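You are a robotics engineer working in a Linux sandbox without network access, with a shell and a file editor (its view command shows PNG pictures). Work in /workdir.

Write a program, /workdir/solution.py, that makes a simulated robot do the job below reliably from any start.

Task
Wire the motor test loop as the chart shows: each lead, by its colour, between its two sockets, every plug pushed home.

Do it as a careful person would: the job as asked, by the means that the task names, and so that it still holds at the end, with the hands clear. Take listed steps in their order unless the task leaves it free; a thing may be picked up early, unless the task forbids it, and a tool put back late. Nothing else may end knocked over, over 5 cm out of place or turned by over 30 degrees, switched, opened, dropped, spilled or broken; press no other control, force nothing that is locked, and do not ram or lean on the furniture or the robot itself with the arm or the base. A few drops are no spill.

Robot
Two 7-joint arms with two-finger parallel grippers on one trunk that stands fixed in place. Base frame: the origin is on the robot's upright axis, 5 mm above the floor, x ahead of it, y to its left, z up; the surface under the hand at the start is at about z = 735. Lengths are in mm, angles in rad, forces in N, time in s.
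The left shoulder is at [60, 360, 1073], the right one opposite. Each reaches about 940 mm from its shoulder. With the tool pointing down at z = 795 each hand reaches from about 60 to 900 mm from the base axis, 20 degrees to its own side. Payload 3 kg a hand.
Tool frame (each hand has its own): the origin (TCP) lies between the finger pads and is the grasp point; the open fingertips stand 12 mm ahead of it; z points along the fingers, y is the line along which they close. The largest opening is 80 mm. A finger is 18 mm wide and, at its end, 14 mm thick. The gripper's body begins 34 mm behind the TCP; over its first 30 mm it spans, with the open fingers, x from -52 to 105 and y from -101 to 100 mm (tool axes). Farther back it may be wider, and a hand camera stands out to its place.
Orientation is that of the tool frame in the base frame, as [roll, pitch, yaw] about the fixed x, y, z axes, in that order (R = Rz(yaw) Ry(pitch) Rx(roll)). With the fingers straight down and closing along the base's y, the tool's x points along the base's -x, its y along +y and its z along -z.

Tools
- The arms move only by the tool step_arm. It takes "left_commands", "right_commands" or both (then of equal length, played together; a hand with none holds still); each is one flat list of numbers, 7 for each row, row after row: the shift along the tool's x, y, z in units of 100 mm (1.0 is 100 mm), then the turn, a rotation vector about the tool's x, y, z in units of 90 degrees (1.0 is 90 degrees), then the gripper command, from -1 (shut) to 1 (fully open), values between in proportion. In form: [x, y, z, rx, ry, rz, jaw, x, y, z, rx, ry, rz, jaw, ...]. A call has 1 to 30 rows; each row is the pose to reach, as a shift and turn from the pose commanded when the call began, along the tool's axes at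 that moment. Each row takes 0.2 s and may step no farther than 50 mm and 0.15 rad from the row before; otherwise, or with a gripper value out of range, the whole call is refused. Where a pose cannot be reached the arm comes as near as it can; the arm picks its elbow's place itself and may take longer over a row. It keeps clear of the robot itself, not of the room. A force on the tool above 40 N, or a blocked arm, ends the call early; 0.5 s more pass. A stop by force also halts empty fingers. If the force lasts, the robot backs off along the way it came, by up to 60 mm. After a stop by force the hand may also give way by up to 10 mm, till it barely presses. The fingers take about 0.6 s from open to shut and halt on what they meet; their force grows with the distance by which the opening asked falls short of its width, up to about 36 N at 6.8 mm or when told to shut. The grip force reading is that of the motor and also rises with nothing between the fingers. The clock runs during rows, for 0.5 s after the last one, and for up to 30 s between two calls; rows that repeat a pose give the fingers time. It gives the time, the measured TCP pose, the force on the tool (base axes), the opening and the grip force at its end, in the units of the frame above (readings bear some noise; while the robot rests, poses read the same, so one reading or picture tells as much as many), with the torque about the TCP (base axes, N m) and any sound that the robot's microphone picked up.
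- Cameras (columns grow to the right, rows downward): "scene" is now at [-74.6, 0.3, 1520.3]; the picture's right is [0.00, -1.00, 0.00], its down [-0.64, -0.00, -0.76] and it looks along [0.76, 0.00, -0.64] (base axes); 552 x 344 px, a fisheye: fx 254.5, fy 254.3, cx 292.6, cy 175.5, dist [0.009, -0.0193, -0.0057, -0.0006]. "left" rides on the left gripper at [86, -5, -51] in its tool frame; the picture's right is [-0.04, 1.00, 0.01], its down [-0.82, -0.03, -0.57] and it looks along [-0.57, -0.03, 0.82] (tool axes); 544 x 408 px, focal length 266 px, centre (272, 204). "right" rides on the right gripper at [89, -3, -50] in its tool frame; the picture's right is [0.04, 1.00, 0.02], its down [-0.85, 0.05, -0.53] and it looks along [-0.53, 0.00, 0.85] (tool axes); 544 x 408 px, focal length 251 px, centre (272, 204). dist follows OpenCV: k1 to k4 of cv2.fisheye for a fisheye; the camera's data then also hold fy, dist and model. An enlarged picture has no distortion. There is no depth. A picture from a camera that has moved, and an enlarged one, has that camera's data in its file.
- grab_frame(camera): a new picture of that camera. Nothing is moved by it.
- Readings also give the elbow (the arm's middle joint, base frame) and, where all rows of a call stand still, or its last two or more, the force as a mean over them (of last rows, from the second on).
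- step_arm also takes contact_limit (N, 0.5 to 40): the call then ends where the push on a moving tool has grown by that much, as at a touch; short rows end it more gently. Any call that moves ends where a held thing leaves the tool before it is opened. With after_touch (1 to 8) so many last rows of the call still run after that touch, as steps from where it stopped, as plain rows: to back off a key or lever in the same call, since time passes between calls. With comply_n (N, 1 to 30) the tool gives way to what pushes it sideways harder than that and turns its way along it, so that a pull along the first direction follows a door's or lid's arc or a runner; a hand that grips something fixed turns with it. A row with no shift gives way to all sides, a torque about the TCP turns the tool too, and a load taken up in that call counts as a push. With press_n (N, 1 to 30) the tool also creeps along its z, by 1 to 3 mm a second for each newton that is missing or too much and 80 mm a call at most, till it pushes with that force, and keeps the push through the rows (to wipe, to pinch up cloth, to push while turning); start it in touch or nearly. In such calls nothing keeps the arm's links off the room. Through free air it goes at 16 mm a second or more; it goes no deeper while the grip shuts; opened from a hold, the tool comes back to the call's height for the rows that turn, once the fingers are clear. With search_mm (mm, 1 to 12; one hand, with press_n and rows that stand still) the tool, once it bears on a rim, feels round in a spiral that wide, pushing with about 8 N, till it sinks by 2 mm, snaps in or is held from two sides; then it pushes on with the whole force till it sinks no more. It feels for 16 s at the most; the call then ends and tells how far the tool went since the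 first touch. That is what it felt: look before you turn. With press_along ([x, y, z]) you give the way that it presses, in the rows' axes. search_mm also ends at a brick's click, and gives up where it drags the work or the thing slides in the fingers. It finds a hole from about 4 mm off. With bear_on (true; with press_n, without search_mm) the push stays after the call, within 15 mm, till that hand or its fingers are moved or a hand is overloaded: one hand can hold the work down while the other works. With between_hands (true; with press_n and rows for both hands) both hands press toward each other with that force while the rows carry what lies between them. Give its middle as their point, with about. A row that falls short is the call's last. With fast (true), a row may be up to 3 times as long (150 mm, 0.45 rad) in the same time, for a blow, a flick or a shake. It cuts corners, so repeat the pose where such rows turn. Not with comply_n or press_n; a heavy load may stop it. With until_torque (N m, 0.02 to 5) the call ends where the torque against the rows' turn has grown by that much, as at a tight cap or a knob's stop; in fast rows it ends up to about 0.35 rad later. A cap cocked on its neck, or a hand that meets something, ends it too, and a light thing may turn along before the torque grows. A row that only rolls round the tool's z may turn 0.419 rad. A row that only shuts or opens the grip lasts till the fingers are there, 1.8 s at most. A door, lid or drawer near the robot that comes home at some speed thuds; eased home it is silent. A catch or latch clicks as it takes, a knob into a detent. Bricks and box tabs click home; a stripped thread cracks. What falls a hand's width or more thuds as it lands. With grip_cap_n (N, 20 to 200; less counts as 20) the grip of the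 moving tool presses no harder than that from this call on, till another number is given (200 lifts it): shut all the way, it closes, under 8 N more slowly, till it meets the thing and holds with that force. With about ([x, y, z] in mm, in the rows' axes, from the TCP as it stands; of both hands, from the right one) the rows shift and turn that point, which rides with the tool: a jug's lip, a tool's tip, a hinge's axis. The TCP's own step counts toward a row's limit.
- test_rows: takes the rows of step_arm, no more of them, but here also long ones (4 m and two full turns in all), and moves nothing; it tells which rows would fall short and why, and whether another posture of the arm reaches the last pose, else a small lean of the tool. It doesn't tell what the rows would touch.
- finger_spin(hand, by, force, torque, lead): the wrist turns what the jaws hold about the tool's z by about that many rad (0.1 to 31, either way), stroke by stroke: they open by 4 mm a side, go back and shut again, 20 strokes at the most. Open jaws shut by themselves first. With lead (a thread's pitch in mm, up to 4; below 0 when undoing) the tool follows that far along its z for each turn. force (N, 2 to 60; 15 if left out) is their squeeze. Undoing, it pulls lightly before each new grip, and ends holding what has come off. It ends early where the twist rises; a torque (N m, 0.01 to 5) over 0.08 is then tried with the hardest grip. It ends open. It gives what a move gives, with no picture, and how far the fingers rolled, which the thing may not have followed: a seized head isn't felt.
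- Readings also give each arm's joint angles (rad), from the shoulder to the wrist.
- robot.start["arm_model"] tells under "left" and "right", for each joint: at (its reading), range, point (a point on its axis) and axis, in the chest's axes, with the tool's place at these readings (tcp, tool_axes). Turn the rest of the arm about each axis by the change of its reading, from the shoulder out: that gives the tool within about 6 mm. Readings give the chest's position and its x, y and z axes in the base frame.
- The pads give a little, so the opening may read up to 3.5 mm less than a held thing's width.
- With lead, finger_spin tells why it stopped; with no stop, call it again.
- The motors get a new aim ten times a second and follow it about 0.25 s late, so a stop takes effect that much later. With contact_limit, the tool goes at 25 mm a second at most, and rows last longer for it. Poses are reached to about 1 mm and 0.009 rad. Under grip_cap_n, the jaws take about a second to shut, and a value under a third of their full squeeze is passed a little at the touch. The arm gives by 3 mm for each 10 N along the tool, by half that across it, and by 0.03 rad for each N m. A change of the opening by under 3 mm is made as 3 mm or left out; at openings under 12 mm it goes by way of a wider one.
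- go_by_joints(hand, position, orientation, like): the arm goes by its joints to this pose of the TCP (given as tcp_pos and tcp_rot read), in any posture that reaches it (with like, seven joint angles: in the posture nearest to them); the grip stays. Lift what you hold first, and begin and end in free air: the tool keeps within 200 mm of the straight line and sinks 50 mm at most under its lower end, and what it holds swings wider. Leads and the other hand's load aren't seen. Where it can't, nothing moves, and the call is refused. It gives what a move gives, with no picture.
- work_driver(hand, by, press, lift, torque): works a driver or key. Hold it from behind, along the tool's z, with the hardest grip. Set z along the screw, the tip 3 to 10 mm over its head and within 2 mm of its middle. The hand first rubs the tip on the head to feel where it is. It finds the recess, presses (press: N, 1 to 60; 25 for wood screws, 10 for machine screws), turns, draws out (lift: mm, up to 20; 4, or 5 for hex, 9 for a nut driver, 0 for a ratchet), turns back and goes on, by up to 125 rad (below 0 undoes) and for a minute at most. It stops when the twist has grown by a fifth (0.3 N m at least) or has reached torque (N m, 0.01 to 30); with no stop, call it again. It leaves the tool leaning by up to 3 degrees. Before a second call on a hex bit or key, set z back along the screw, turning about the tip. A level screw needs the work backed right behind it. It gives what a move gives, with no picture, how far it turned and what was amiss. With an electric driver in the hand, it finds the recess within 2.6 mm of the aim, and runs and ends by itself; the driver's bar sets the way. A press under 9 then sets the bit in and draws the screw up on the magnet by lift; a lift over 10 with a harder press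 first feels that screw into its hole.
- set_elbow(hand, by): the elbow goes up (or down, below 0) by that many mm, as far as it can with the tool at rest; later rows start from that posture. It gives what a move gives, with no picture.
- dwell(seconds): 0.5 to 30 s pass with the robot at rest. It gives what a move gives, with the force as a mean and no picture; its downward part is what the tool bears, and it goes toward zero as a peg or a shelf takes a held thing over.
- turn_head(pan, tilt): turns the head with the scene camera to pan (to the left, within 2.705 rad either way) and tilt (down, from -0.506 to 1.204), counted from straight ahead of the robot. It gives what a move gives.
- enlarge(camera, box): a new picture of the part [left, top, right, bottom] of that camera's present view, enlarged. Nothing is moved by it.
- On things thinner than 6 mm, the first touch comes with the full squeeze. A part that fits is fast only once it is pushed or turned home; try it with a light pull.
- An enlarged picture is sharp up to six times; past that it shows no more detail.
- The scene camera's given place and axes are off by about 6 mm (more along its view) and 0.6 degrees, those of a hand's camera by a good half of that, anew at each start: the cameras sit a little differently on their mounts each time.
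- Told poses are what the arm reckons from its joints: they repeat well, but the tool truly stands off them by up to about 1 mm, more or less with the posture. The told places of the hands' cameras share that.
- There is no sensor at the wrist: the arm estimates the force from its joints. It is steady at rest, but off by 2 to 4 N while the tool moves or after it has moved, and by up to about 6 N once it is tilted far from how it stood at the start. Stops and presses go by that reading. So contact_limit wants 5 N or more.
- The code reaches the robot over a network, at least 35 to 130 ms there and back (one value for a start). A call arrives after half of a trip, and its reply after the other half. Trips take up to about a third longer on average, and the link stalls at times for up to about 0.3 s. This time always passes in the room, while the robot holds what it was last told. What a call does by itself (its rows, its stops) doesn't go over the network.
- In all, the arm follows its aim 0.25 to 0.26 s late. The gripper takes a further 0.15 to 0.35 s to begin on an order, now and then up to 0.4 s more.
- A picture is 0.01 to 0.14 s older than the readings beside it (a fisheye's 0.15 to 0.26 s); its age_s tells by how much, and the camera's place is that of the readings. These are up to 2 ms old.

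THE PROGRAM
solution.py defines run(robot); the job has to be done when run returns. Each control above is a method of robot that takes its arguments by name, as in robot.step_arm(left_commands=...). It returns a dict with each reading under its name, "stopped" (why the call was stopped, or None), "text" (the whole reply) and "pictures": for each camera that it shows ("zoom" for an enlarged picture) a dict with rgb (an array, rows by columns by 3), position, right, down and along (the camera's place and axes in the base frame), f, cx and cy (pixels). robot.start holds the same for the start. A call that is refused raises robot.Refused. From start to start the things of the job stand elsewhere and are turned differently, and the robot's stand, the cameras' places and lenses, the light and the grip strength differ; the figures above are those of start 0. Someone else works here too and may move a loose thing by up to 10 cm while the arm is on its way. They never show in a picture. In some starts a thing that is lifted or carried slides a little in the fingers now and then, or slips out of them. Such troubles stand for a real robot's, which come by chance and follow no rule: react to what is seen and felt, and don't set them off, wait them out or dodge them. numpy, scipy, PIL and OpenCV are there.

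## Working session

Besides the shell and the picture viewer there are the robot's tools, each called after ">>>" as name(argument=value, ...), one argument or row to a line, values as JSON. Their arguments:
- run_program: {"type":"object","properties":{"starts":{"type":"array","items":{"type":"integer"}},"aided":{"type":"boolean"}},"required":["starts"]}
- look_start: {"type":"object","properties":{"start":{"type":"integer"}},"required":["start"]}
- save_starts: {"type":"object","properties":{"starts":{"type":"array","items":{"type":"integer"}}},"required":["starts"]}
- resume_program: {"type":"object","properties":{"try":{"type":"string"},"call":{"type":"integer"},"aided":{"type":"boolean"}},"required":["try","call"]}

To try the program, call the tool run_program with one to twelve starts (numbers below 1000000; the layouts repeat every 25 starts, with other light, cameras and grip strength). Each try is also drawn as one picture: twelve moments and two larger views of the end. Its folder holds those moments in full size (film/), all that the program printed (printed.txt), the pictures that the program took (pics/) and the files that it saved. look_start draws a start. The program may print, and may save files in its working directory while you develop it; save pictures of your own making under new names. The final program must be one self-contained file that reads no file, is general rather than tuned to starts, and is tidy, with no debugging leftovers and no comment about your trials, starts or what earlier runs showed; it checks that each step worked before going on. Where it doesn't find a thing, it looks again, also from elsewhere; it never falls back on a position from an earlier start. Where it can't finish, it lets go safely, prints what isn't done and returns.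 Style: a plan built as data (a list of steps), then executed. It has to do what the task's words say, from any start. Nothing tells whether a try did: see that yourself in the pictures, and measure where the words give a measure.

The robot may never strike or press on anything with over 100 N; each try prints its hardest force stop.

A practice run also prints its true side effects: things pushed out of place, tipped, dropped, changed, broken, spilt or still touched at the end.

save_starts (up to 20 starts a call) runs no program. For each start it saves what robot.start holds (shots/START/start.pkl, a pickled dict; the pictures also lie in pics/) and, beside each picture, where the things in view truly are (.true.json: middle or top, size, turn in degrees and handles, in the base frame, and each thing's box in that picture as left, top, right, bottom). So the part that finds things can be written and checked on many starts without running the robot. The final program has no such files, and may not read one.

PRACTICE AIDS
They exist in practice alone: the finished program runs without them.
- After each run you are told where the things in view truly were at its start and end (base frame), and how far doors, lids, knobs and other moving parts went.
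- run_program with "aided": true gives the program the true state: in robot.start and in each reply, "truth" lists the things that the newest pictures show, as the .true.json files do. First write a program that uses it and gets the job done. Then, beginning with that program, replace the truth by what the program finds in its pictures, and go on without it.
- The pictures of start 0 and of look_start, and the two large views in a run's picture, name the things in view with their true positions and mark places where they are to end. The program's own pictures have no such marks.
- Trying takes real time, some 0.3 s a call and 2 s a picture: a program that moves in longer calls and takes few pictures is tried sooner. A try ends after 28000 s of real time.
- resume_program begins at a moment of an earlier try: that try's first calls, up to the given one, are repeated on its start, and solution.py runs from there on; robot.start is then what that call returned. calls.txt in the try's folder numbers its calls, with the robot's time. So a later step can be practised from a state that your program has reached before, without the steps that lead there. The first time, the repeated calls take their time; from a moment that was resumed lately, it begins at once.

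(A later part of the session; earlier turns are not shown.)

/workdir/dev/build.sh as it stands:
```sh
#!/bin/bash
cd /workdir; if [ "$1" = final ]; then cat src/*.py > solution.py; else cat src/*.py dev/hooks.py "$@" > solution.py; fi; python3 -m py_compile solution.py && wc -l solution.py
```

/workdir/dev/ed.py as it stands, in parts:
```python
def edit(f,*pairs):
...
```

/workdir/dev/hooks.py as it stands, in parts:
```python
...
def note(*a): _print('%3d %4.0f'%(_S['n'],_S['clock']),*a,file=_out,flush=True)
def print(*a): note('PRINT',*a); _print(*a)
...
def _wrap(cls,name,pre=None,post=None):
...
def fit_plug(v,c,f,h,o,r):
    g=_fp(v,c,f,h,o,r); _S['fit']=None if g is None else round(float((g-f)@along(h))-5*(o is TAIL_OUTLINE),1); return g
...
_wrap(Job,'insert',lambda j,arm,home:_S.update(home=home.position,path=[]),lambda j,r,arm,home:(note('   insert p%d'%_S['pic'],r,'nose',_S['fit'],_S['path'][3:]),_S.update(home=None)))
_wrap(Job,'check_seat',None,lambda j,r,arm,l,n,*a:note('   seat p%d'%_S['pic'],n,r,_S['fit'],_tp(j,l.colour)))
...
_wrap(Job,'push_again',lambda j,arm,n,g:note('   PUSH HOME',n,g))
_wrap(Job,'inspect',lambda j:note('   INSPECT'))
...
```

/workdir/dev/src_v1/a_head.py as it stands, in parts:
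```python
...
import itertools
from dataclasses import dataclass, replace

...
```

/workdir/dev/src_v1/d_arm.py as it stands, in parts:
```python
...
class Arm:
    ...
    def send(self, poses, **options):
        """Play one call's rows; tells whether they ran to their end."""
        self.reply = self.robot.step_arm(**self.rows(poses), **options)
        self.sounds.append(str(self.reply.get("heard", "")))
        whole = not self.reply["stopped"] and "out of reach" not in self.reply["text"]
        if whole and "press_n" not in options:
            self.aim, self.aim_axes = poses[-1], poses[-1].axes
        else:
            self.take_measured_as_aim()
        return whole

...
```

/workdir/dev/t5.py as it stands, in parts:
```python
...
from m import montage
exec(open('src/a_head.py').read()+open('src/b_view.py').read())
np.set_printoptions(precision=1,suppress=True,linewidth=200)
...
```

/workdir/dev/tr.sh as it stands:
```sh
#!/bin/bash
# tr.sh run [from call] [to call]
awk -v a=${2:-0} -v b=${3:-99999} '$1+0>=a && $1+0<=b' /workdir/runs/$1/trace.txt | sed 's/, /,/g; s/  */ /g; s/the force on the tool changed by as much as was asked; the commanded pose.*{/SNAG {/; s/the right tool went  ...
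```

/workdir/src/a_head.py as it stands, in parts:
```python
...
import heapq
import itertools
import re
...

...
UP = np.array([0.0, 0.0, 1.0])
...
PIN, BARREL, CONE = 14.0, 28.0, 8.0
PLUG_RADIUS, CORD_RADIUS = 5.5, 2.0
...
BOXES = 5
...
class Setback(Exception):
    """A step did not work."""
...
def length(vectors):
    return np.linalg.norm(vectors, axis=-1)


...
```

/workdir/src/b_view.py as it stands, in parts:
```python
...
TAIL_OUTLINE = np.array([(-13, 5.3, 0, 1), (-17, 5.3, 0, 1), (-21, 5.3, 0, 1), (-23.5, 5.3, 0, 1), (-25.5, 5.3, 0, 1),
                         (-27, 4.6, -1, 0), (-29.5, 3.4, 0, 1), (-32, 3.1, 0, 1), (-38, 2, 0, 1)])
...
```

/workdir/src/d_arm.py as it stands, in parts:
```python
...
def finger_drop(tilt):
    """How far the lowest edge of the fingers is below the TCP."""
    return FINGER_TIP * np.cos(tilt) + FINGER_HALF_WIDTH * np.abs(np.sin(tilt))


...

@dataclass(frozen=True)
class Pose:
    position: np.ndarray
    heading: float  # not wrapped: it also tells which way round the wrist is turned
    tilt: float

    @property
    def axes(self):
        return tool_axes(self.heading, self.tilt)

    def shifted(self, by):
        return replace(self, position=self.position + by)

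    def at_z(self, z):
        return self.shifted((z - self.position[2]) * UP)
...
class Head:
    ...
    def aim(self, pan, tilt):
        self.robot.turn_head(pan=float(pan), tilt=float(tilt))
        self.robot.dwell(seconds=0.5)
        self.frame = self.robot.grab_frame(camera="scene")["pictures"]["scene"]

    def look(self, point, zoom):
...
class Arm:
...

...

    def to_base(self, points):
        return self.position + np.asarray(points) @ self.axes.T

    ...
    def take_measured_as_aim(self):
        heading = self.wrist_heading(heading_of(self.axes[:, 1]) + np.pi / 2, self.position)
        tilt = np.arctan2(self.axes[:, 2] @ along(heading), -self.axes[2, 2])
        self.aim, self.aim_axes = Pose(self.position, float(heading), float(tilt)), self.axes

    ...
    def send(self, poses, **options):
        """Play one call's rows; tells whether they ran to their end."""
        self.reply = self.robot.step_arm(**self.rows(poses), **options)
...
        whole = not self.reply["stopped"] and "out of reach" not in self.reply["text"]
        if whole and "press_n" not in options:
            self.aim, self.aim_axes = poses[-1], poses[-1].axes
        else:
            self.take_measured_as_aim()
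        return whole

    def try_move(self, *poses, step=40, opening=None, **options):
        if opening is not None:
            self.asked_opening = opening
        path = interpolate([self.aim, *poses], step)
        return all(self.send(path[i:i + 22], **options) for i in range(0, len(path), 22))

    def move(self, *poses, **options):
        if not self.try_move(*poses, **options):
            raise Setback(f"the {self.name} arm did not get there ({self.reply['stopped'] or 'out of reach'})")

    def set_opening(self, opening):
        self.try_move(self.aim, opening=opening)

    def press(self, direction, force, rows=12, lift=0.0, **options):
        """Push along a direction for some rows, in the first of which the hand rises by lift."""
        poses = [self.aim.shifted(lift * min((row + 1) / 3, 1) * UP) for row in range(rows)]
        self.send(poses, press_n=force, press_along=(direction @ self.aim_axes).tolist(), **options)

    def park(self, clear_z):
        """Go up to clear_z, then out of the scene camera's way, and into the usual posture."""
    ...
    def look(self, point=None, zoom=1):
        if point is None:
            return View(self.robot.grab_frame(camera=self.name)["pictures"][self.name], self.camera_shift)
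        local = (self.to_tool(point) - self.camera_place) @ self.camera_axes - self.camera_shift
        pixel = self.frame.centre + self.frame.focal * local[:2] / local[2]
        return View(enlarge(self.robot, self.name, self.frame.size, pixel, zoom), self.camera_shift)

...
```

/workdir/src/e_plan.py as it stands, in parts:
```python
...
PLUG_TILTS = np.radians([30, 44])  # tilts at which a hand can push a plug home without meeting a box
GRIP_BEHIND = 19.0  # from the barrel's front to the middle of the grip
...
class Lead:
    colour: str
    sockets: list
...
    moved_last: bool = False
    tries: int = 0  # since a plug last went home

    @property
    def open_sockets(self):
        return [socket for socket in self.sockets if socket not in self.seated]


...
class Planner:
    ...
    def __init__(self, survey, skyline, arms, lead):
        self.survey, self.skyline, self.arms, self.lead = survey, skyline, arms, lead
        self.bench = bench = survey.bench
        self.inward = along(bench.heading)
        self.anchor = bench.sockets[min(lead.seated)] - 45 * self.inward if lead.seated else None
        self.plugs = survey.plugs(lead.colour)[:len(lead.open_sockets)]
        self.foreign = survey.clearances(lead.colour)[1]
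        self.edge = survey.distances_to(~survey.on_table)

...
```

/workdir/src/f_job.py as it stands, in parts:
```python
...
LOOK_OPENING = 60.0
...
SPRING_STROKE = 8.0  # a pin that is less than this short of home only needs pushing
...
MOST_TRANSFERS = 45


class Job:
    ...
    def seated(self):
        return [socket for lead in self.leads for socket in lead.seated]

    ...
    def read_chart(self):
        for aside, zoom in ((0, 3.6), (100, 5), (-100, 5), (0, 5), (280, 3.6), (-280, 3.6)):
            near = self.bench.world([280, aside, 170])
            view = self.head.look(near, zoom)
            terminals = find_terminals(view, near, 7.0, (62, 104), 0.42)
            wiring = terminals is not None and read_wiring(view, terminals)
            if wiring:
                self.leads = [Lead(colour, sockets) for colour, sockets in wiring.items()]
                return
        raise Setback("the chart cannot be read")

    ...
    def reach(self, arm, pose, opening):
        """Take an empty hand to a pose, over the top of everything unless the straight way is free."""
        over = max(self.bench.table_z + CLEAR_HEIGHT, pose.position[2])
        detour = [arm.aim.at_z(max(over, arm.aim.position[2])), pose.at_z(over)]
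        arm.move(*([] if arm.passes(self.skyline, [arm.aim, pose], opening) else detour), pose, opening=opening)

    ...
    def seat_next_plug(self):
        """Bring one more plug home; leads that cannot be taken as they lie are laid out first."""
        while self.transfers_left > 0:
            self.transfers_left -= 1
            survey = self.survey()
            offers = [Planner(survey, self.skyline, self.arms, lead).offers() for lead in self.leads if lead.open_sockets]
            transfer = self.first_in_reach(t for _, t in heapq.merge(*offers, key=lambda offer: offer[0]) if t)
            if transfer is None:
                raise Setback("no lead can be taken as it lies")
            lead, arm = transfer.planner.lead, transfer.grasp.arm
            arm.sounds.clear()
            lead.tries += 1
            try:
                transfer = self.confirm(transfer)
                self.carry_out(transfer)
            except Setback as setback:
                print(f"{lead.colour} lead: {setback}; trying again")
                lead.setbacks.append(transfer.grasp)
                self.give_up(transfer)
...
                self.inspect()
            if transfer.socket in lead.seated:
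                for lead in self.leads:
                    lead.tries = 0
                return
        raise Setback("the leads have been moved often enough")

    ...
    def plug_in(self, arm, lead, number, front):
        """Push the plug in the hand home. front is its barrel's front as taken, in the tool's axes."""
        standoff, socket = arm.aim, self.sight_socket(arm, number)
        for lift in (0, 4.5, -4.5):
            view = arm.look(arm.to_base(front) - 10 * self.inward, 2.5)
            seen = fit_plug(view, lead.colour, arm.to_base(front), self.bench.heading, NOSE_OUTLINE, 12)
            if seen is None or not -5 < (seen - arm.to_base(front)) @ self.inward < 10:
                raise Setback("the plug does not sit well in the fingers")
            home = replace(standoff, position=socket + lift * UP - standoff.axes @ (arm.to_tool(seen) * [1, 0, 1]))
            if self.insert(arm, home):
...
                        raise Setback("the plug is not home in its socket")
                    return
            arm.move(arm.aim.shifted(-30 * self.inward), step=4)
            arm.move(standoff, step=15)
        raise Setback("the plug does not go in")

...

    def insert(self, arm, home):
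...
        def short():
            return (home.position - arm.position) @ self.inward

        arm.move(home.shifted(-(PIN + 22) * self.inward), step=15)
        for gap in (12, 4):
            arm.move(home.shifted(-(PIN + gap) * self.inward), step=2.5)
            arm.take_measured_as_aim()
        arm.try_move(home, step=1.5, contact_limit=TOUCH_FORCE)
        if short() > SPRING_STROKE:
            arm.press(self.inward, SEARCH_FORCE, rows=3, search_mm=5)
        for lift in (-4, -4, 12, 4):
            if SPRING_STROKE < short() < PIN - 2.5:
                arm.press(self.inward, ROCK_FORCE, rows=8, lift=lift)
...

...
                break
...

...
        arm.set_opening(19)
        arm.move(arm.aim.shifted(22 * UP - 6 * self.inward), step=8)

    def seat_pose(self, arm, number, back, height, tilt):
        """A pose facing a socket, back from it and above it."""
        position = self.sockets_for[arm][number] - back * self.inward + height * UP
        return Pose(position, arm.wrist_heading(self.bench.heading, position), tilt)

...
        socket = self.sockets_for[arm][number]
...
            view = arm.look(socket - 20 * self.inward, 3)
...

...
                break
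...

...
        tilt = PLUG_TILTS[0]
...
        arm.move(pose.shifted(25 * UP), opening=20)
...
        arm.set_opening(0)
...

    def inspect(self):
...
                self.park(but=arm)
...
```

```bash
cd /workdir && python3 - <<'E'
exec(open('dev/ed.py').read())
edit('src/e_plan.py',
("@dataclass\nclass Lead","    moved_last"),'''@dataclass(frozen=True)
class Seat:
    """Which hand's camera saw a plug home, and the gap to the box that it made out."""
    arm: Arm
    gap: float


@dataclass
class Lead:
    colour: str
    sockets: list
    seated: dict = field(default_factory=dict)  # socket -> Seat
    setbacks: list = field(default_factory=list)  # grasps that came to nothing
''',
"bench.sockets[lead.seated[0]]","bench.sockets[min(lead.seated)]")
edit('src/a_head.py',"import dataclass, replace","import dataclass, field, replace")
edit('src/f_job.py',
"TOUCH_FORCE, SNAG_FORCE, SEARCH_FORCE, ROCK_FORCE, PUSH_FORCE = 6, 9, 9, 14, 27\n","REST_FORCE, TOUCH_FORCE, SNAG_FORCE, SEARCH_FORCE, ROCK_FORCE = 4, 6, 9, 9, 14\nPUSH_FORCES = (26, 32)\n",
"Lead(colour, sockets, [], [])","Lead(colour, sockets)",
("            snaps = arm.heard(\"snap\")\n            if self.insert","            arm.move(arm.aim.shifted(-30"),'''            if self.insert(arm, home):
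                in_line = length(np.cross(home.position - arm.position, self.inward)) < 3
                snapped = self.push(arm)
                if snapped or in_line:
                    self.leave_plug(arm)
                    if not self.check_seat(arm, lead, number, snapped):
                        raise Setback("the plug is not home in its socket")
                    return
''',
("    def insert(self","    def seat_pose"),'''    def insert(self, arm, home):
        """Feel the pin into its hole, and rock it if it binds; tells whether it only needs pushing now."""
        def short():
            return (home.position - arm.position) @ self.inward

        arm.move(home.shifted(-(PIN + 22) * self.inward), step=15)
        for gap in (12, 4):
            arm.move(home.shifted(-(PIN + gap) * self.inward), step=2.5)
            arm.take_measured_as_aim()
        arm.try_move(home, step=1.5, contact_limit=TOUCH_FORCE)
        if short() > SPRING_STROKE:
            arm.press(self.inward, SEARCH_FORCE, rows=3, search_mm=5)
        for lift in (-4, -4, 12, 4):
            if SPRING_STROKE < short() < PIN - 2.5:
                arm.press(self.inward, ROCK_FORCE, rows=8, lift=lift)
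        return short() < SPRING_STROKE

    def push(self, arm):
        """Push the held plug, then ease off lest the hand jump as it opens; tells whether it snapped in."""
        for force in PUSH_FORCES:
            arm.press(self.inward, force)
            if arm.last_heard("snap", "pop") == "snap":
                break
        arm.press(self.inward, REST_FORCE, rows=8)
        return arm.last_heard("snap", "pop") == "snap"

    def leave_plug(self, arm):
        arm.set_opening(19)
        arm.move(arm.aim.shifted(22 * UP - 6 * self.inward), step=8)

''',
("    def check_seat","@dataclass(frozen=True)\nclass Step"),'''    def seat_gap(self, arm, colour, number):
        """How far a plug of this colour is seen to stand out of a socket; infinite if none is in it."""
        socket = self.sockets_for[arm][number]
        for back in (60, 85):
            self.reach(arm, self.seat_pose(arm, number, back, 55, np.radians(40)), 40)
            view = arm.look(socket - 20 * self.inward, 3)
            front = fit_plug(view, colour, socket - 5 * self.inward, self.bench.heading, TAIL_OUTLINE, 9)
            if front is not None:
                return (socket - front) @ self.inward
        return np.inf

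    def check_seat(self, arm, lead, number, snapped):
        """Note whether a socket has the lead's plug home, after pushing it again if need be."""
        before = lead.seated.pop(number, None)
        allowed = before.gap + 1 if before else LARGEST_GAP
        for pushes_left in (2, 1, 0):
            gap = self.seat_gap(arm, lead.colour, number)
            if snapped and gap < allowed:
                lead.seated[number] = Seat(arm, gap)
            if number in lead.seated or np.isinf(gap) or not pushes_left:
                break
            snapped, allowed = self.push_again(arm, number, gap) or snapped, LARGEST_GAP
        return number in lead.seated

    def push_again(self, arm, number, gap):
        """Take a new hold of a plug that stands out, and push; tells whether it snapped in."""
        tilt = PLUG_TILTS[0]
        pose = self.seat_pose(arm, number, gap + GRIP_BEHIND + 5, finger_drop(tilt) - PLUG_RADIUS - 3, tilt)
        arm.move(pose.shifted(25 * UP), opening=20)
        arm.try_move(pose, step=3, contact_limit=TOUCH_FORCE)
        arm.set_opening(0)
        snapped = self.push(arm)
        self.leave_plug(arm)
        return snapped

    def inspect(self):
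        """Look again at every plug that should be home."""
        for arm, number, lead in itertools.product(self.arms, range(2 * BOXES), self.leads):
            if number in lead.seated and lead.seated[number].arm is arm:
                self.park(but=arm)
                if not self.check_seat(arm, lead, number, snapped=True):
                    print(f"{lead.colour} lead: a plug has come out again")


''',
"MOST_TRANSFERS = 45\n","LARGEST_GAP = 3.0  # that a picture may show between a box and a plug that has snapped in\nMOST_TRANSFERS = 45\n",
'if arm.heard("pop"):','if arm.last_heard("pop"):')
edit('src/d_arm.py',
("    def heard(self","    def to_base"),'''    def last_heard(self, *kinds):
        """The latest of these sounds since the arm's sounds were cleared; else None."""
        return next((sound for sound in reversed(self.sounds) if sound in kinds), None)

''',
'self.sounds.append(str(self.reply.get("heard", "")))','self.sounds += re.findall("[a-z]+", str(self.reply.get("heard", "")))')
edit('src/a_head.py',"import itertools\n","import itertools\nimport re\n")
edit('dev/hooks.py',"r and arm.heard('snap')","r","_wrap(Job,'push_home',","_wrap(Job,'push',lambda j,arm:_S.update(home=arm.position,path=[]),lambda j,r,arm:(note('   push',r,_S['path']),_S.update(home=None)))\n_wrap(Job,'push_again',",
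"lambda j,r,arm,l,n:note","lambda j,r,arm,l,n,*a:note")
E
dev/build.sh
for r in 1 9 12; do echo "-- $r"; dev/tr.sh 020_start$r | grep -B5 "trying again" | grep -v " took\| insert\| seat" | cut -c1-150; done; dev/tr.sh 020_start9 392 412 | cut -c1-100
```

```text
1752 solution.py
-- 1
329 566 == p77 blue R at [-157,-143] lead -92 hand -92 tilt 30 op 22 front 19 cost 0.0/0.5 -> socket 5 top [-103,-140] land [-105,-200] -24
329 566 saw [([-157,-151],-92,0.91),([-145,329],79,0.91)] [[-143,330,4,90],[-157,-154,4,89]]
332 569 do p78 blue R at [-156,-144] lead -92 hand -92 tilt 30 op 22 front 19 cost 0.0/0.5 -> socket 5 top [-103,-140] land [-105,-200] -24
339 586 reply 9 (right hand): SNAG {} [3.2,-1.3,-2.1] 9.0
346 598 PRINT blue lead: it is caught on something; trying again
-- 9
 66 95 == p24 red L at [-60,356] lead 84 hand 32 tilt 30 op 56 front 19 cost 2.8/3.4 -> socket 3 top [-93,280] land [-215,380] 58
 66 95 saw [([-59,364],84,0.91),([36,-70],-19,0.84)] [[-58,366,5,90]]
 69 99 do p25 red L at [-59,357] lead 89 hand 89 tilt 0 op 22 front 19 cost 0.0/3.5 -> lay [-218,379] 120
 76 120 reply 10 (left hand): SNAG {} [1.7,-2.7,-1.0] 9.0
 83 131 PRINT red lead: it is caught on something; trying again
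-- 12
 41 58 sockets [785. -24.5 740.7] -4.2 head [-2.8 0.8 -6.9] [-0.2 -0.7 -0.1] [array([ 2.8, 1.9,-6.2]),array([2.8,1.1,5.1])] true table [741.0,741.0]
 49 69 touch 1.0 op 15.1
 57 85 touch 0.7 op 15.1
 64 91 == p23 green L at [-31,-17] lead -97 hand 15 tilt 44 op 72 front 137 cost 4.6/8.9 -> lay [-227,-92] -100
 64 91 saw [([-38,-141],-92,0.97),([-21,345],83,0.95)] [[-21,346,5,90],[-38,-142,5,90]]
 66 97 PRINT green lead: seen from close by,it cannot be taken there; trying again
--
294 524 reply {'heard': 'snap'} [-30.5,3.3,4.1] 9.0
305 536 == p73 red L at [-79,251] lead 137 hand 137 tilt -15 op 15 front 65 cost 0.4/3.9 -> lay [-218,367] 120
305 536 saw [([-149,-151],-77,0.94),([-109,295],112,0.85)] [[-109,294,5,90],[-147,-152,5,90]]
307 540 PRINT red lead: seen from close by,it cannot be taken there; trying again
--
366 662 reply 1 (left hand): the force on the tool passed its limit at 85 N (the readings are from after the {} [-3.6,-1.9,1.7] 19.3
376 671 == p91 red L at [-79,251] lead 137 hand 137 tilt -15 op 15 front 64 cost 2.0/5.5 -> lay [-218,367] 120
376 671 saw [([-149,-151],-78,0.93),([-108,295],113,0.86)] [[-109,294,5,90],[-148,-153,5,90]]
378 674 PRINT red lead: seen from close by,it cannot be taken there; trying again
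392 720 insert p88 0 nose 0.3 [[-7.1,-0.2,-0.2],[-1.2,0.1,-1.4]]
396 725 PUSH HOME 8 4.999999999999951
399 730 took rise 0.1 op 8.7 grip 28
400 733 reply {'heard': 'snap'} [-19.5,-7.7,1.8] 9.3
404 738 seat p90 8 True -0.3 [[-163,9,5,90],[-11,-237,31,92]]
411 744 == p93 blue L at [-171,4] lead 35 hand 35 tilt 30 op 22 front 19 cost 0.0/0.0 -> socket 5
411 744 saw [([-165,9],35,0.82)] [[-163,9,5,90],[-11,-237,31,92]]
```

```bash
cd /workdir && ls -la . dev src && cat dev/build.sh && wc -l src/* && cat src/a_head.py src/b_view.py
```

```text
.:
total 124
drwxr-xr-x  9 agent agent  4096 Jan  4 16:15 .
drwxr-xr-x 22 root  root   4096 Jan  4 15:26 ..
drwxr-xr-x  2 agent agent  4096 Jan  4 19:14 __pycache__
drwxr-xr-x  3 agent agent  4096 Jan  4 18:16 dev
drwxr-xr-x  2 agent agent  4096 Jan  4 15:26 pics
drwxr-xr-x 35 agent agent  4096 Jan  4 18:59 runs
drwxr-xr-x 47 agent agent  4096 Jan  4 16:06 shots
-rw-r--r--  1 agent agent 89338 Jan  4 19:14 solution.py
drwxr-xr-x  2 agent agent  4096 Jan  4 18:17 src
drwxr-xr-x  3 agent agent  4096 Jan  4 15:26 start0

dev:
total 10544
drwxr-xr-x 3 agent agent    4096 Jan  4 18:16 .
drwxr-xr-x 9 agent agent    4096 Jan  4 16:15 ..
-rwxr-xr-x 1 agent agent     189 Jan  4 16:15 build.sh
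-rw-r--r-- 1 agent agent    1588 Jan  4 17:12 dv.py
-rw-r--r-- 1 agent agent    1210 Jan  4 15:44 e1.py
-rw-r--r-- 1 agent agent    1368 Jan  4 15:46 e2.py
-rw-r--r-- 1 agent agent     388 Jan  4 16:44 e20.py
-rw-r--r-- 1 agent agent    2047 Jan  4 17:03 e21.py
-rw-r--r-- 1 agent agent     918 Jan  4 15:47 e3.py
-rw-r--r-- 1 agent agent     182 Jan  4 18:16 e30.py
-rw-r--r-- 1 agent agent    1655 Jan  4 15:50 e4.py
-rw-r--r-- 1 agent agent    1242 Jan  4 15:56 e5.py
-rw-r--r-- 1 agent agent     323 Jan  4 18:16 ed.py
-rw-r--r-- 1 agent agent    6234 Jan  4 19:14 hooks.py
-rw-r--r-- 1 agent agent     360 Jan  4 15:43 lv.py
-rw-r--r-- 1 agent agent     854 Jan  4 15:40 m.py
-rw-r--r-- 1 agent agent     544 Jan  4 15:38 mont.py
-rw-r--r-- 1 agent agent     703 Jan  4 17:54 p.py
-rw-r--r-- 1 agent agent 3245099 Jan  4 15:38 scene0.png
-rw-r--r-- 1 agent agent 3226897 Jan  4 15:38 scene1.png
-rw-r--r-- 1 agent agent 2623758 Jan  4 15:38 scene2.png
drwxr-xr-x 2 agent agent    4096 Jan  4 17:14 src_v1
-rw-r--r-- 1 agent agent    1335 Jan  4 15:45 t1.py
-rw-r--r-- 1 agent agent     680 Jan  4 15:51 t2.py
-rw-r--r-- 1 agent agent     909 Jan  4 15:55 t3.py
-rw-r--r-- 1 agent agent    1576 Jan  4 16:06 t4.py
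-rw-r--r-- 1 agent agent     837 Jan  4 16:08 t5.py
-rw-r--r-- 1 agent agent    1580 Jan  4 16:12 t6.py
-rw-r--r-- 1 agent agent     324 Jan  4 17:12 t7.py
-rw-r--r-- 1 agent agent     815 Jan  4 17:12 t8.py
-rw-r--r-- 1 agent agent    1389 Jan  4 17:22 t9.py
-rw-r--r-- 1 agent agent    1178 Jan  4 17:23 tp.py
-rwxr-xr-x 1 agent agent     359 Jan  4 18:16 tr.sh
-rw-r--r-- 1 agent agent   33482 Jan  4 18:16 v.png
-rw-r--r-- 1 agent agent 1519614 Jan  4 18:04 v2.png
-rw-r--r-- 1 agent agent    1113 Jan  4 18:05 x1.py
-rw-r--r-- 1 agent agent    3848 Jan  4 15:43 xlib.py
-rw-r--r-- 1 agent agent     725 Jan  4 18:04 z.py

src:
total 104
drwxr-xr-x 2 agent agent  4096 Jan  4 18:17 .
drwxr-xr-x 9 agent agent  4096 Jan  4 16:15 ..
-rw-r--r-- 1 agent agent  2452 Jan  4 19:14 a_head.py
-rw-r--r-- 1 agent agent 10162 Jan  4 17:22 b_view.py
-rw-r--r-- 1 agent agent 16500 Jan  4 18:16 c_map.py
-rw-r--r-- 1 agent agent 11243 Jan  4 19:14 d_arm.py
-rw-r--r-- 1 agent agent 21077 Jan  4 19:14 e_plan.py
-rw-r--r-- 1 agent agent 21670 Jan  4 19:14 f_job.py
#!/bin/bash
cd /workdir; if [ "$1" = final ]; then cat src/*.py > solution.py; else cat src/*.py dev/hooks.py "$@" > solution.py; fi; python3 -m py_compile solution.py && wc -l solution.py
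   84 src/a_head.py
  193 src/b_view.py
  308 src/c_map.py
  255 src/d_arm.py
  365 src/e_plan.py
  458 src/f_job.py
 1663 total
"""Wire the motor test loop: every lead goes between the two sockets that the chart gives its colour.

Lengths are in mm and angles in rad, in the robot's base frame unless said otherwise.
"""
import heapq
import itertools
import re
from dataclasses import dataclass, field, replace

import cv2
import numpy as np
from scipy import ndimage, optimize, sparse
from scipy.sparse import csgraph
from scipy.spatial.transform import Rotation

UP = np.array([0.0, 0.0, 1.0])
COLOURS = ("red", "yellow", "green", "blue", "black")
BLACK, TABLE, OTHER, UNSEEN = 4, 5, 6, 7  # labels of a map; up to BLACK they are indices of COLOURS

# A plug, measured along its axis from the barrel's front face.
PIN, BARREL, CONE = 14.0, 28.0, 8.0
PLUG_RADIUS, CORD_RADIUS = 5.5, 2.0

# The boxes, whose front faces carry a black and a red socket each.
BOXES = 5
SOCKET_RADIUS, SOCKET_HEIGHT = 10.6, 33.5
BOX_WIDTH, BOX_DEPTH, BOX_HEIGHT, BOX_FITTING_HEIGHT = 102.0, 66.0, 76.0, 116.0
ROUGH_TABLE_Z = 740.0  # only aims the first pictures


class Setback(Exception):
    """A step did not work."""


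def along(heading):
    """Level unit vector(s) for heading(s) about the upright axis."""
    heading = np.asarray(heading, float)
    return np.stack([np.cos(heading), np.sin(heading), np.zeros_like(heading)], -1)


def across(heading):
    """Level unit vector(s) to the left of the heading(s)."""
    return along(np.asarray(heading) + np.pi / 2)


def heading_of(vector):
    return np.arctan2(vector[..., 1], vector[..., 0])


def wrap(angle):
    return (angle + np.pi) % (2 * np.pi) - np.pi


def length(vectors):
    return np.linalg.norm(vectors, axis=-1)


def grid(*axes):
    """All combinations of the given values, one to a row."""
    return np.stack(np.meshgrid(*axes, indexing="ij"), -1).reshape(-1, len(axes)).astype(float)


def blur(image, sigma):
    return cv2.GaussianBlur(np.asarray(image, np.float32), (0, 0), sigma)


def disc(radius):
    reach = np.arange(-int(radius), int(radius) + 1)
    return (np.hypot(*np.meshgrid(reach, reach)) <= radius).astype(np.uint8)


def grow(mask, radius):
    return cv2.dilate(mask.astype(np.uint8), disc(radius)) > 0


def shrink(mask, radius):
    return cv2.erode(mask.astype(np.uint8), disc(radius)) > 0


def pick_pixels(image, pixels):
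    """Values of a one-channel image at (column, row) positions."""
    return ndimage.map_coordinates(image, [pixels[..., 1], pixels[..., 0]], order=1, mode="nearest")


# ---------------------------------------------------------------- pictures

class View:
    """A pinhole picture; shift and turn, in the camera's axes, correct its told place."""

    def __init__(self, picture, shift=(0, 0, 0), turn=(0, 0, 0)):
        axes = np.column_stack([picture[name] for name in ("right", "down", "along")])
        self.picture = picture
        self.rgb = np.asarray(picture["rgb"], np.float32)
        self.logs = np.log(self.rgb + 12)
        self.origin = np.asarray(picture["position"], float) + axes @ np.asarray(shift, float)
        self.axes = axes @ Rotation.from_rotvec(turn).as_matrix()
        self.focal = picture["f"]
        self.centre = np.array([picture["cx"], picture["cy"]]) - 0.5
        self.size = np.array(self.rgb.shape[1::-1])

    def project(self, points):
        local = (np.asarray(points) - self.origin) @ self.axes
        return self.centre + self.focal * local[..., :2] / np.maximum(local[..., 2:], 1.0)

    def shows(self, points, margin=1):
        pixels = self.project(points)
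        return ((pixels >= margin) & (pixels <= self.size - 1 - margin)).all(-1)

    def pixels_per_mm(self, point):
        return self.focal / ((point - self.origin) @ self.axes[:, 2])

    def rays(self, pixels):
        flat = (np.asarray(pixels) - self.centre) / self.focal
        rays = flat @ self.axes[:, :2].T + self.axes[:, 2]
        return rays / length(rays)[..., None]

    def on_plane(self, pixels, point, normal=UP):
        rays = self.rays(pixels)
        return self.origin + rays * ((point - self.origin) @ normal / (rays @ normal))[..., None]

    def resample(self, points):
        """The picture's colours at a two-dimensional array of points."""
        pixels = np.clip(self.project(points), -9, 9999).astype(np.float32)
        return cv2.remap(self.rgb, pixels, None, cv2.INTER_LINEAR, borderMode=cv2.BORDER_REPLICATE)


def meet(origins, points):
    """The point nearest to the sight lines from origins through points, and the widest miss."""
    rays = np.subtract(points, origins)
    rays /= length(rays)[:, None]
    squash = np.eye(3) - rays[:, :, None] * rays[:, None, :]
    point = np.linalg.solve(squash.sum(0), np.einsum("nij,nj->i", squash, origins))
    return point, length(np.einsum("nij,nj->ni", squash, point - np.asarray(origins))).max()


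def spot_contrast(image, radius):
    """How much round spots stand out from what lies to their left, to their right and above."""
    smooth = blur(image, 0.4 * radius)
    gap = int(round(1.7 * radius))
    around = [np.roll(smooth, shift, axis) for shift, axis in ((gap, 1), (-gap, 1), (gap, 0))]
    return smooth - np.max(around, axis=0)


def find_terminals(view, near, radius, pitches, gap):
    """Pixels of a level row of five pairs of a black and a red spot, from the left; else None.

    The row lies about as high and as far off as the point near. pitches bounds the step from
    pair to pair, and gap is the share of that step between the two spots of a pair.
    """
    size = radius * view.pixels_per_mm(near)
    red = spot_contrast(view.logs[..., 0] - view.logs[..., 1], size)
    dark = spot_contrast(-view.logs.max(-1), size)
    spots = []
    for contrast in (dark, red):
        rows, columns = np.nonzero((contrast == ndimage.maximum_filter(contrast, int(3 * size)))
                                   & (contrast > 0.08))
        best = np.argsort(-contrast[rows, columns])[:150]
        pixels = np.column_stack([columns, rows])[best].astype(float)
        if len(pixels) < BOXES:
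            return None
        spots.append((pixels, view.on_plane(pixels, near), contrast[rows, columns][best]))
    best_score, best_row = 0.0, None
    for first, last in itertools.permutations(spots[1][1][:60], 2):
        step = (last - first) / (BOXES - 1)
        pitch = length(step)
        if not pitches[0] < pitch < pitches[1] or step[1] > -0.75 * pitch:
            continue
        row, score, hits = np.zeros((2 * BOXES, 2)), 0.0, 0
        for side, (pixels, points, strength) in enumerate(spots):
            wanted = view.project(first + np.outer(np.arange(BOXES) - gap * (1 - side), step))
            misses = length(wanted[:, None] - pixels)
            nearest, hit = misses.argmin(1), misses.min(1) < 0.8 * size
            row[side::2] = np.where(hit[:, None], pixels[nearest], wanted)
            score += np.minimum(strength[nearest], 0.6)[hit].sum()
            hits += hit.sum()
        if hits >= 2 * BOXES - 1 and score > best_score:
            best_score, best_row = score, row
    return best_row


def colour_misfits(view, pixels):
    """How far the tint at some pixels is from that of each of the COLOURS."""
    tints = np.array([[1.1, -0.1], [0.15, -1.2], [-0.7, -0.55], [-0.45, 0.6], [0.0, 0.0]])
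    red, green, blue = (np.median(pick_pixels(view.logs[..., channel], pixels)) for channel in range(3))
    return length([red - green, blue - green] - tints)


def read_wiring(view, terminals):
    """For each colour, the two terminals of the chart from which its line hangs; else None."""
    spacing = length(terminals[1::2] - terminals[::2]).mean()
    ink = blur(view.logs.min(-1), 0.6)
    slants = grid(np.linspace(-0.5, 0.5, 41), [1.0])
    cost = np.zeros((len(terminals), len(COLOURS)))
    for number, terminal in enumerate(terminals):
        tracks = terminal + slants[:, None] * spacing * np.linspace(0.45, 1.2, 12)[:, None]
        cost[number] = colour_misfits(view, tracks[pick_pixels(ink, tracks[:, 5:]).mean(1).argmin()])
    colour_of = optimize.linear_sum_assignment(np.repeat(cost, 2, axis=1))[1] // 2
    if (colour_of != cost.argmin(1)).sum() > 1:
        return None
    return {colour: np.flatnonzero(colour_of == i).tolist() for i, colour in enumerate(COLOURS)}


def find_socket(view, guess, heading, is_red, reach):
    """The middle of a socket's disc within reach of guess, by its light rim; else None.

    The sight line to it is exact; its distance is rough.
    """
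    angles = np.arange(28) * np.pi / 14
    spokes = np.outer(np.cos(angles), across(heading)) + np.outer(np.sin(angles), UP)
    warmth = view.logs[..., 0] - view.logs[..., 1]
    scale = view.pixels_per_mm(guess)
    centre = guess
    for step, count, stretch in ((1.0, reach, 0.05), (0.3, 5, 0.012), (0.08, 5, 0.004)):
        offsets = grid(*[np.arange(-count, count + 1) * step] * 2, [0])
        tries = view.origin + (centre + offsets - view.origin) * (1 + stretch * np.arange(-3, 4))[:, None, None]
        tries = tries.reshape(-1, 1, 3)
        light = blur(view.logs[..., 1], max(0.6, 0.4 * step * scale))
        gap = max(0.7 * step, 0.8 / scale)
        outside, inside = (pick_pixels(light, view.project(tries + spokes * (SOCKET_RADIUS + side * gap)))
                           for side in (1, -1))
        red = pick_pixels(warmth, view.project(tries + spokes[::4] * 7)).mean(1) > 0.55
        scores = np.tanh((outside - inside) / 0.4).mean(1) * (red == is_red)
        centre = tries[scores.argmax(), 0]
    whole = view.shows(centre + spokes * (SOCKET_RADIUS + 1)).all()
    return centre if whole and scores.max() > 0.6 else None


# Points on half of a plug's outline: ahead of the barrel's front, aside, and the outward direction.
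NOSE_OUTLINE = np.array([(-6, 5.3, 0, 1), (-4.5, 5.3, 0, 1), (-3, 5.3, 0, 1), (-1.5, 5.3, 0, 1), (0, 4.3, 1, 0),
                         (0, 3.2, 1, 0), (5, 2, 0, 1), (11, 2, 0, 1), (PIN, 0.5, 1, 0)])
TAIL_OUTLINE = np.array([(-13, 5.3, 0, 1), (-17, 5.3, 0, 1), (-21, 5.3, 0, 1), (-23.5, 5.3, 0, 1), (-25.5, 5.3, 0, 1),
                         (-27, 4.6, -1, 0), (-29.5, 3.4, 0, 1), (-32, 3.1, 0, 1), (-38, 2, 0, 1)])


def fit_plug(view, colour, front, heading, outline, reach):
    """The barrel's front of a level plug of this colour, within reach of front along its axis; else None."""
    axes = np.array([along(heading), across(heading)])
    outline = np.vstack([outline, outline * [1, -1, 1, -1]])
    edges, outward = outline[:, :2] @ axes, outline[:, 2:] @ axes
    sights = front + edges - view.origin
    bulge = np.sqrt(PLUG_RADIUS ** 2 - outline[:, 1] ** 2) * (outline[:, 0] <= 0) * np.abs(sights @ axes[0] / sights[:, 2])
    edges += np.outer(bulge * outline[:, 2], axes[0])
    tries = front + grid(np.arange(-reach, reach, 0.25), np.arange(-3, 3, 0.25)) @ axes
    outside, inside = (view.project(tries[:, None] + edges + side * 0.45 * outward) for side in (1, -1))
    channels = np.moveaxis(blur(np.sqrt(view.rgb), 1.0), -1, 0)
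    contrast = length(np.stack([pick_pixels(c, outside) - pick_pixels(c, inside) for c in channels], -1))
    scores = np.sqrt(np.minimum(contrast / 6, 1)).mean(1)
    front = tries[scores.argmax()]
    misfits = colour_misfits(view, view.project(front + grid(outline[:4, 0], [-3.5, -1.5, 1.5, 3.5]) @ axes))
    return front if scores.max() > 0.45 and COLOURS[misfits.argmin()] == colour else None


def finger_shift(view, position, rotation, opening):
    """The shift of a hand's camera, in its own axes, that puts the pads where they are seen."""
    dark, light = [], []
    for side in (-1, 1):
        for z in np.linspace(-3.5, 8.5, 12):
            dark.append([8.8, side * (opening / 2 + 8.45), z])
            light.append([8.8, side * (opening / 2 + 10.45), z])
        for y in side * (opening / 2 + np.linspace(1, 7, 6)):
            dark += [[8.8, y, 8.7], [-8.8, y, -4.0]]
            light += [[8.8, y, 11.2], [-8.8, y, -6.8]]
    edges = position + np.add(dark, light) / 2 @ rotation.T
    outward = np.subtract(light, dark) / 2 @ rotation.T
    brightness = view.logs.mean(-1)
    shift = np.zeros(3)
    for step, count in ((1.0, 12), (0.4, 4), (0.1, 6)):
        smooth = blur(brightness, max(0.8, 0.4 * step * view.pixels_per_mm(position)))
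        shifts = shift + grid(*[np.arange(-count, count + 1) * step] * 3)
        moved = edges - (shifts @ view.axes.T)[:, None]
        gap = outward * max(step, 0.25)
        rise = pick_pixels(smooth, view.project(moved + gap)) - pick_pixels(smooth, view.project(moved - gap))
        scores = np.tanh(rise).mean(1)
        shift = shifts[scores.argmax()]
    return shift if scores.max() > 0.3 else None
```

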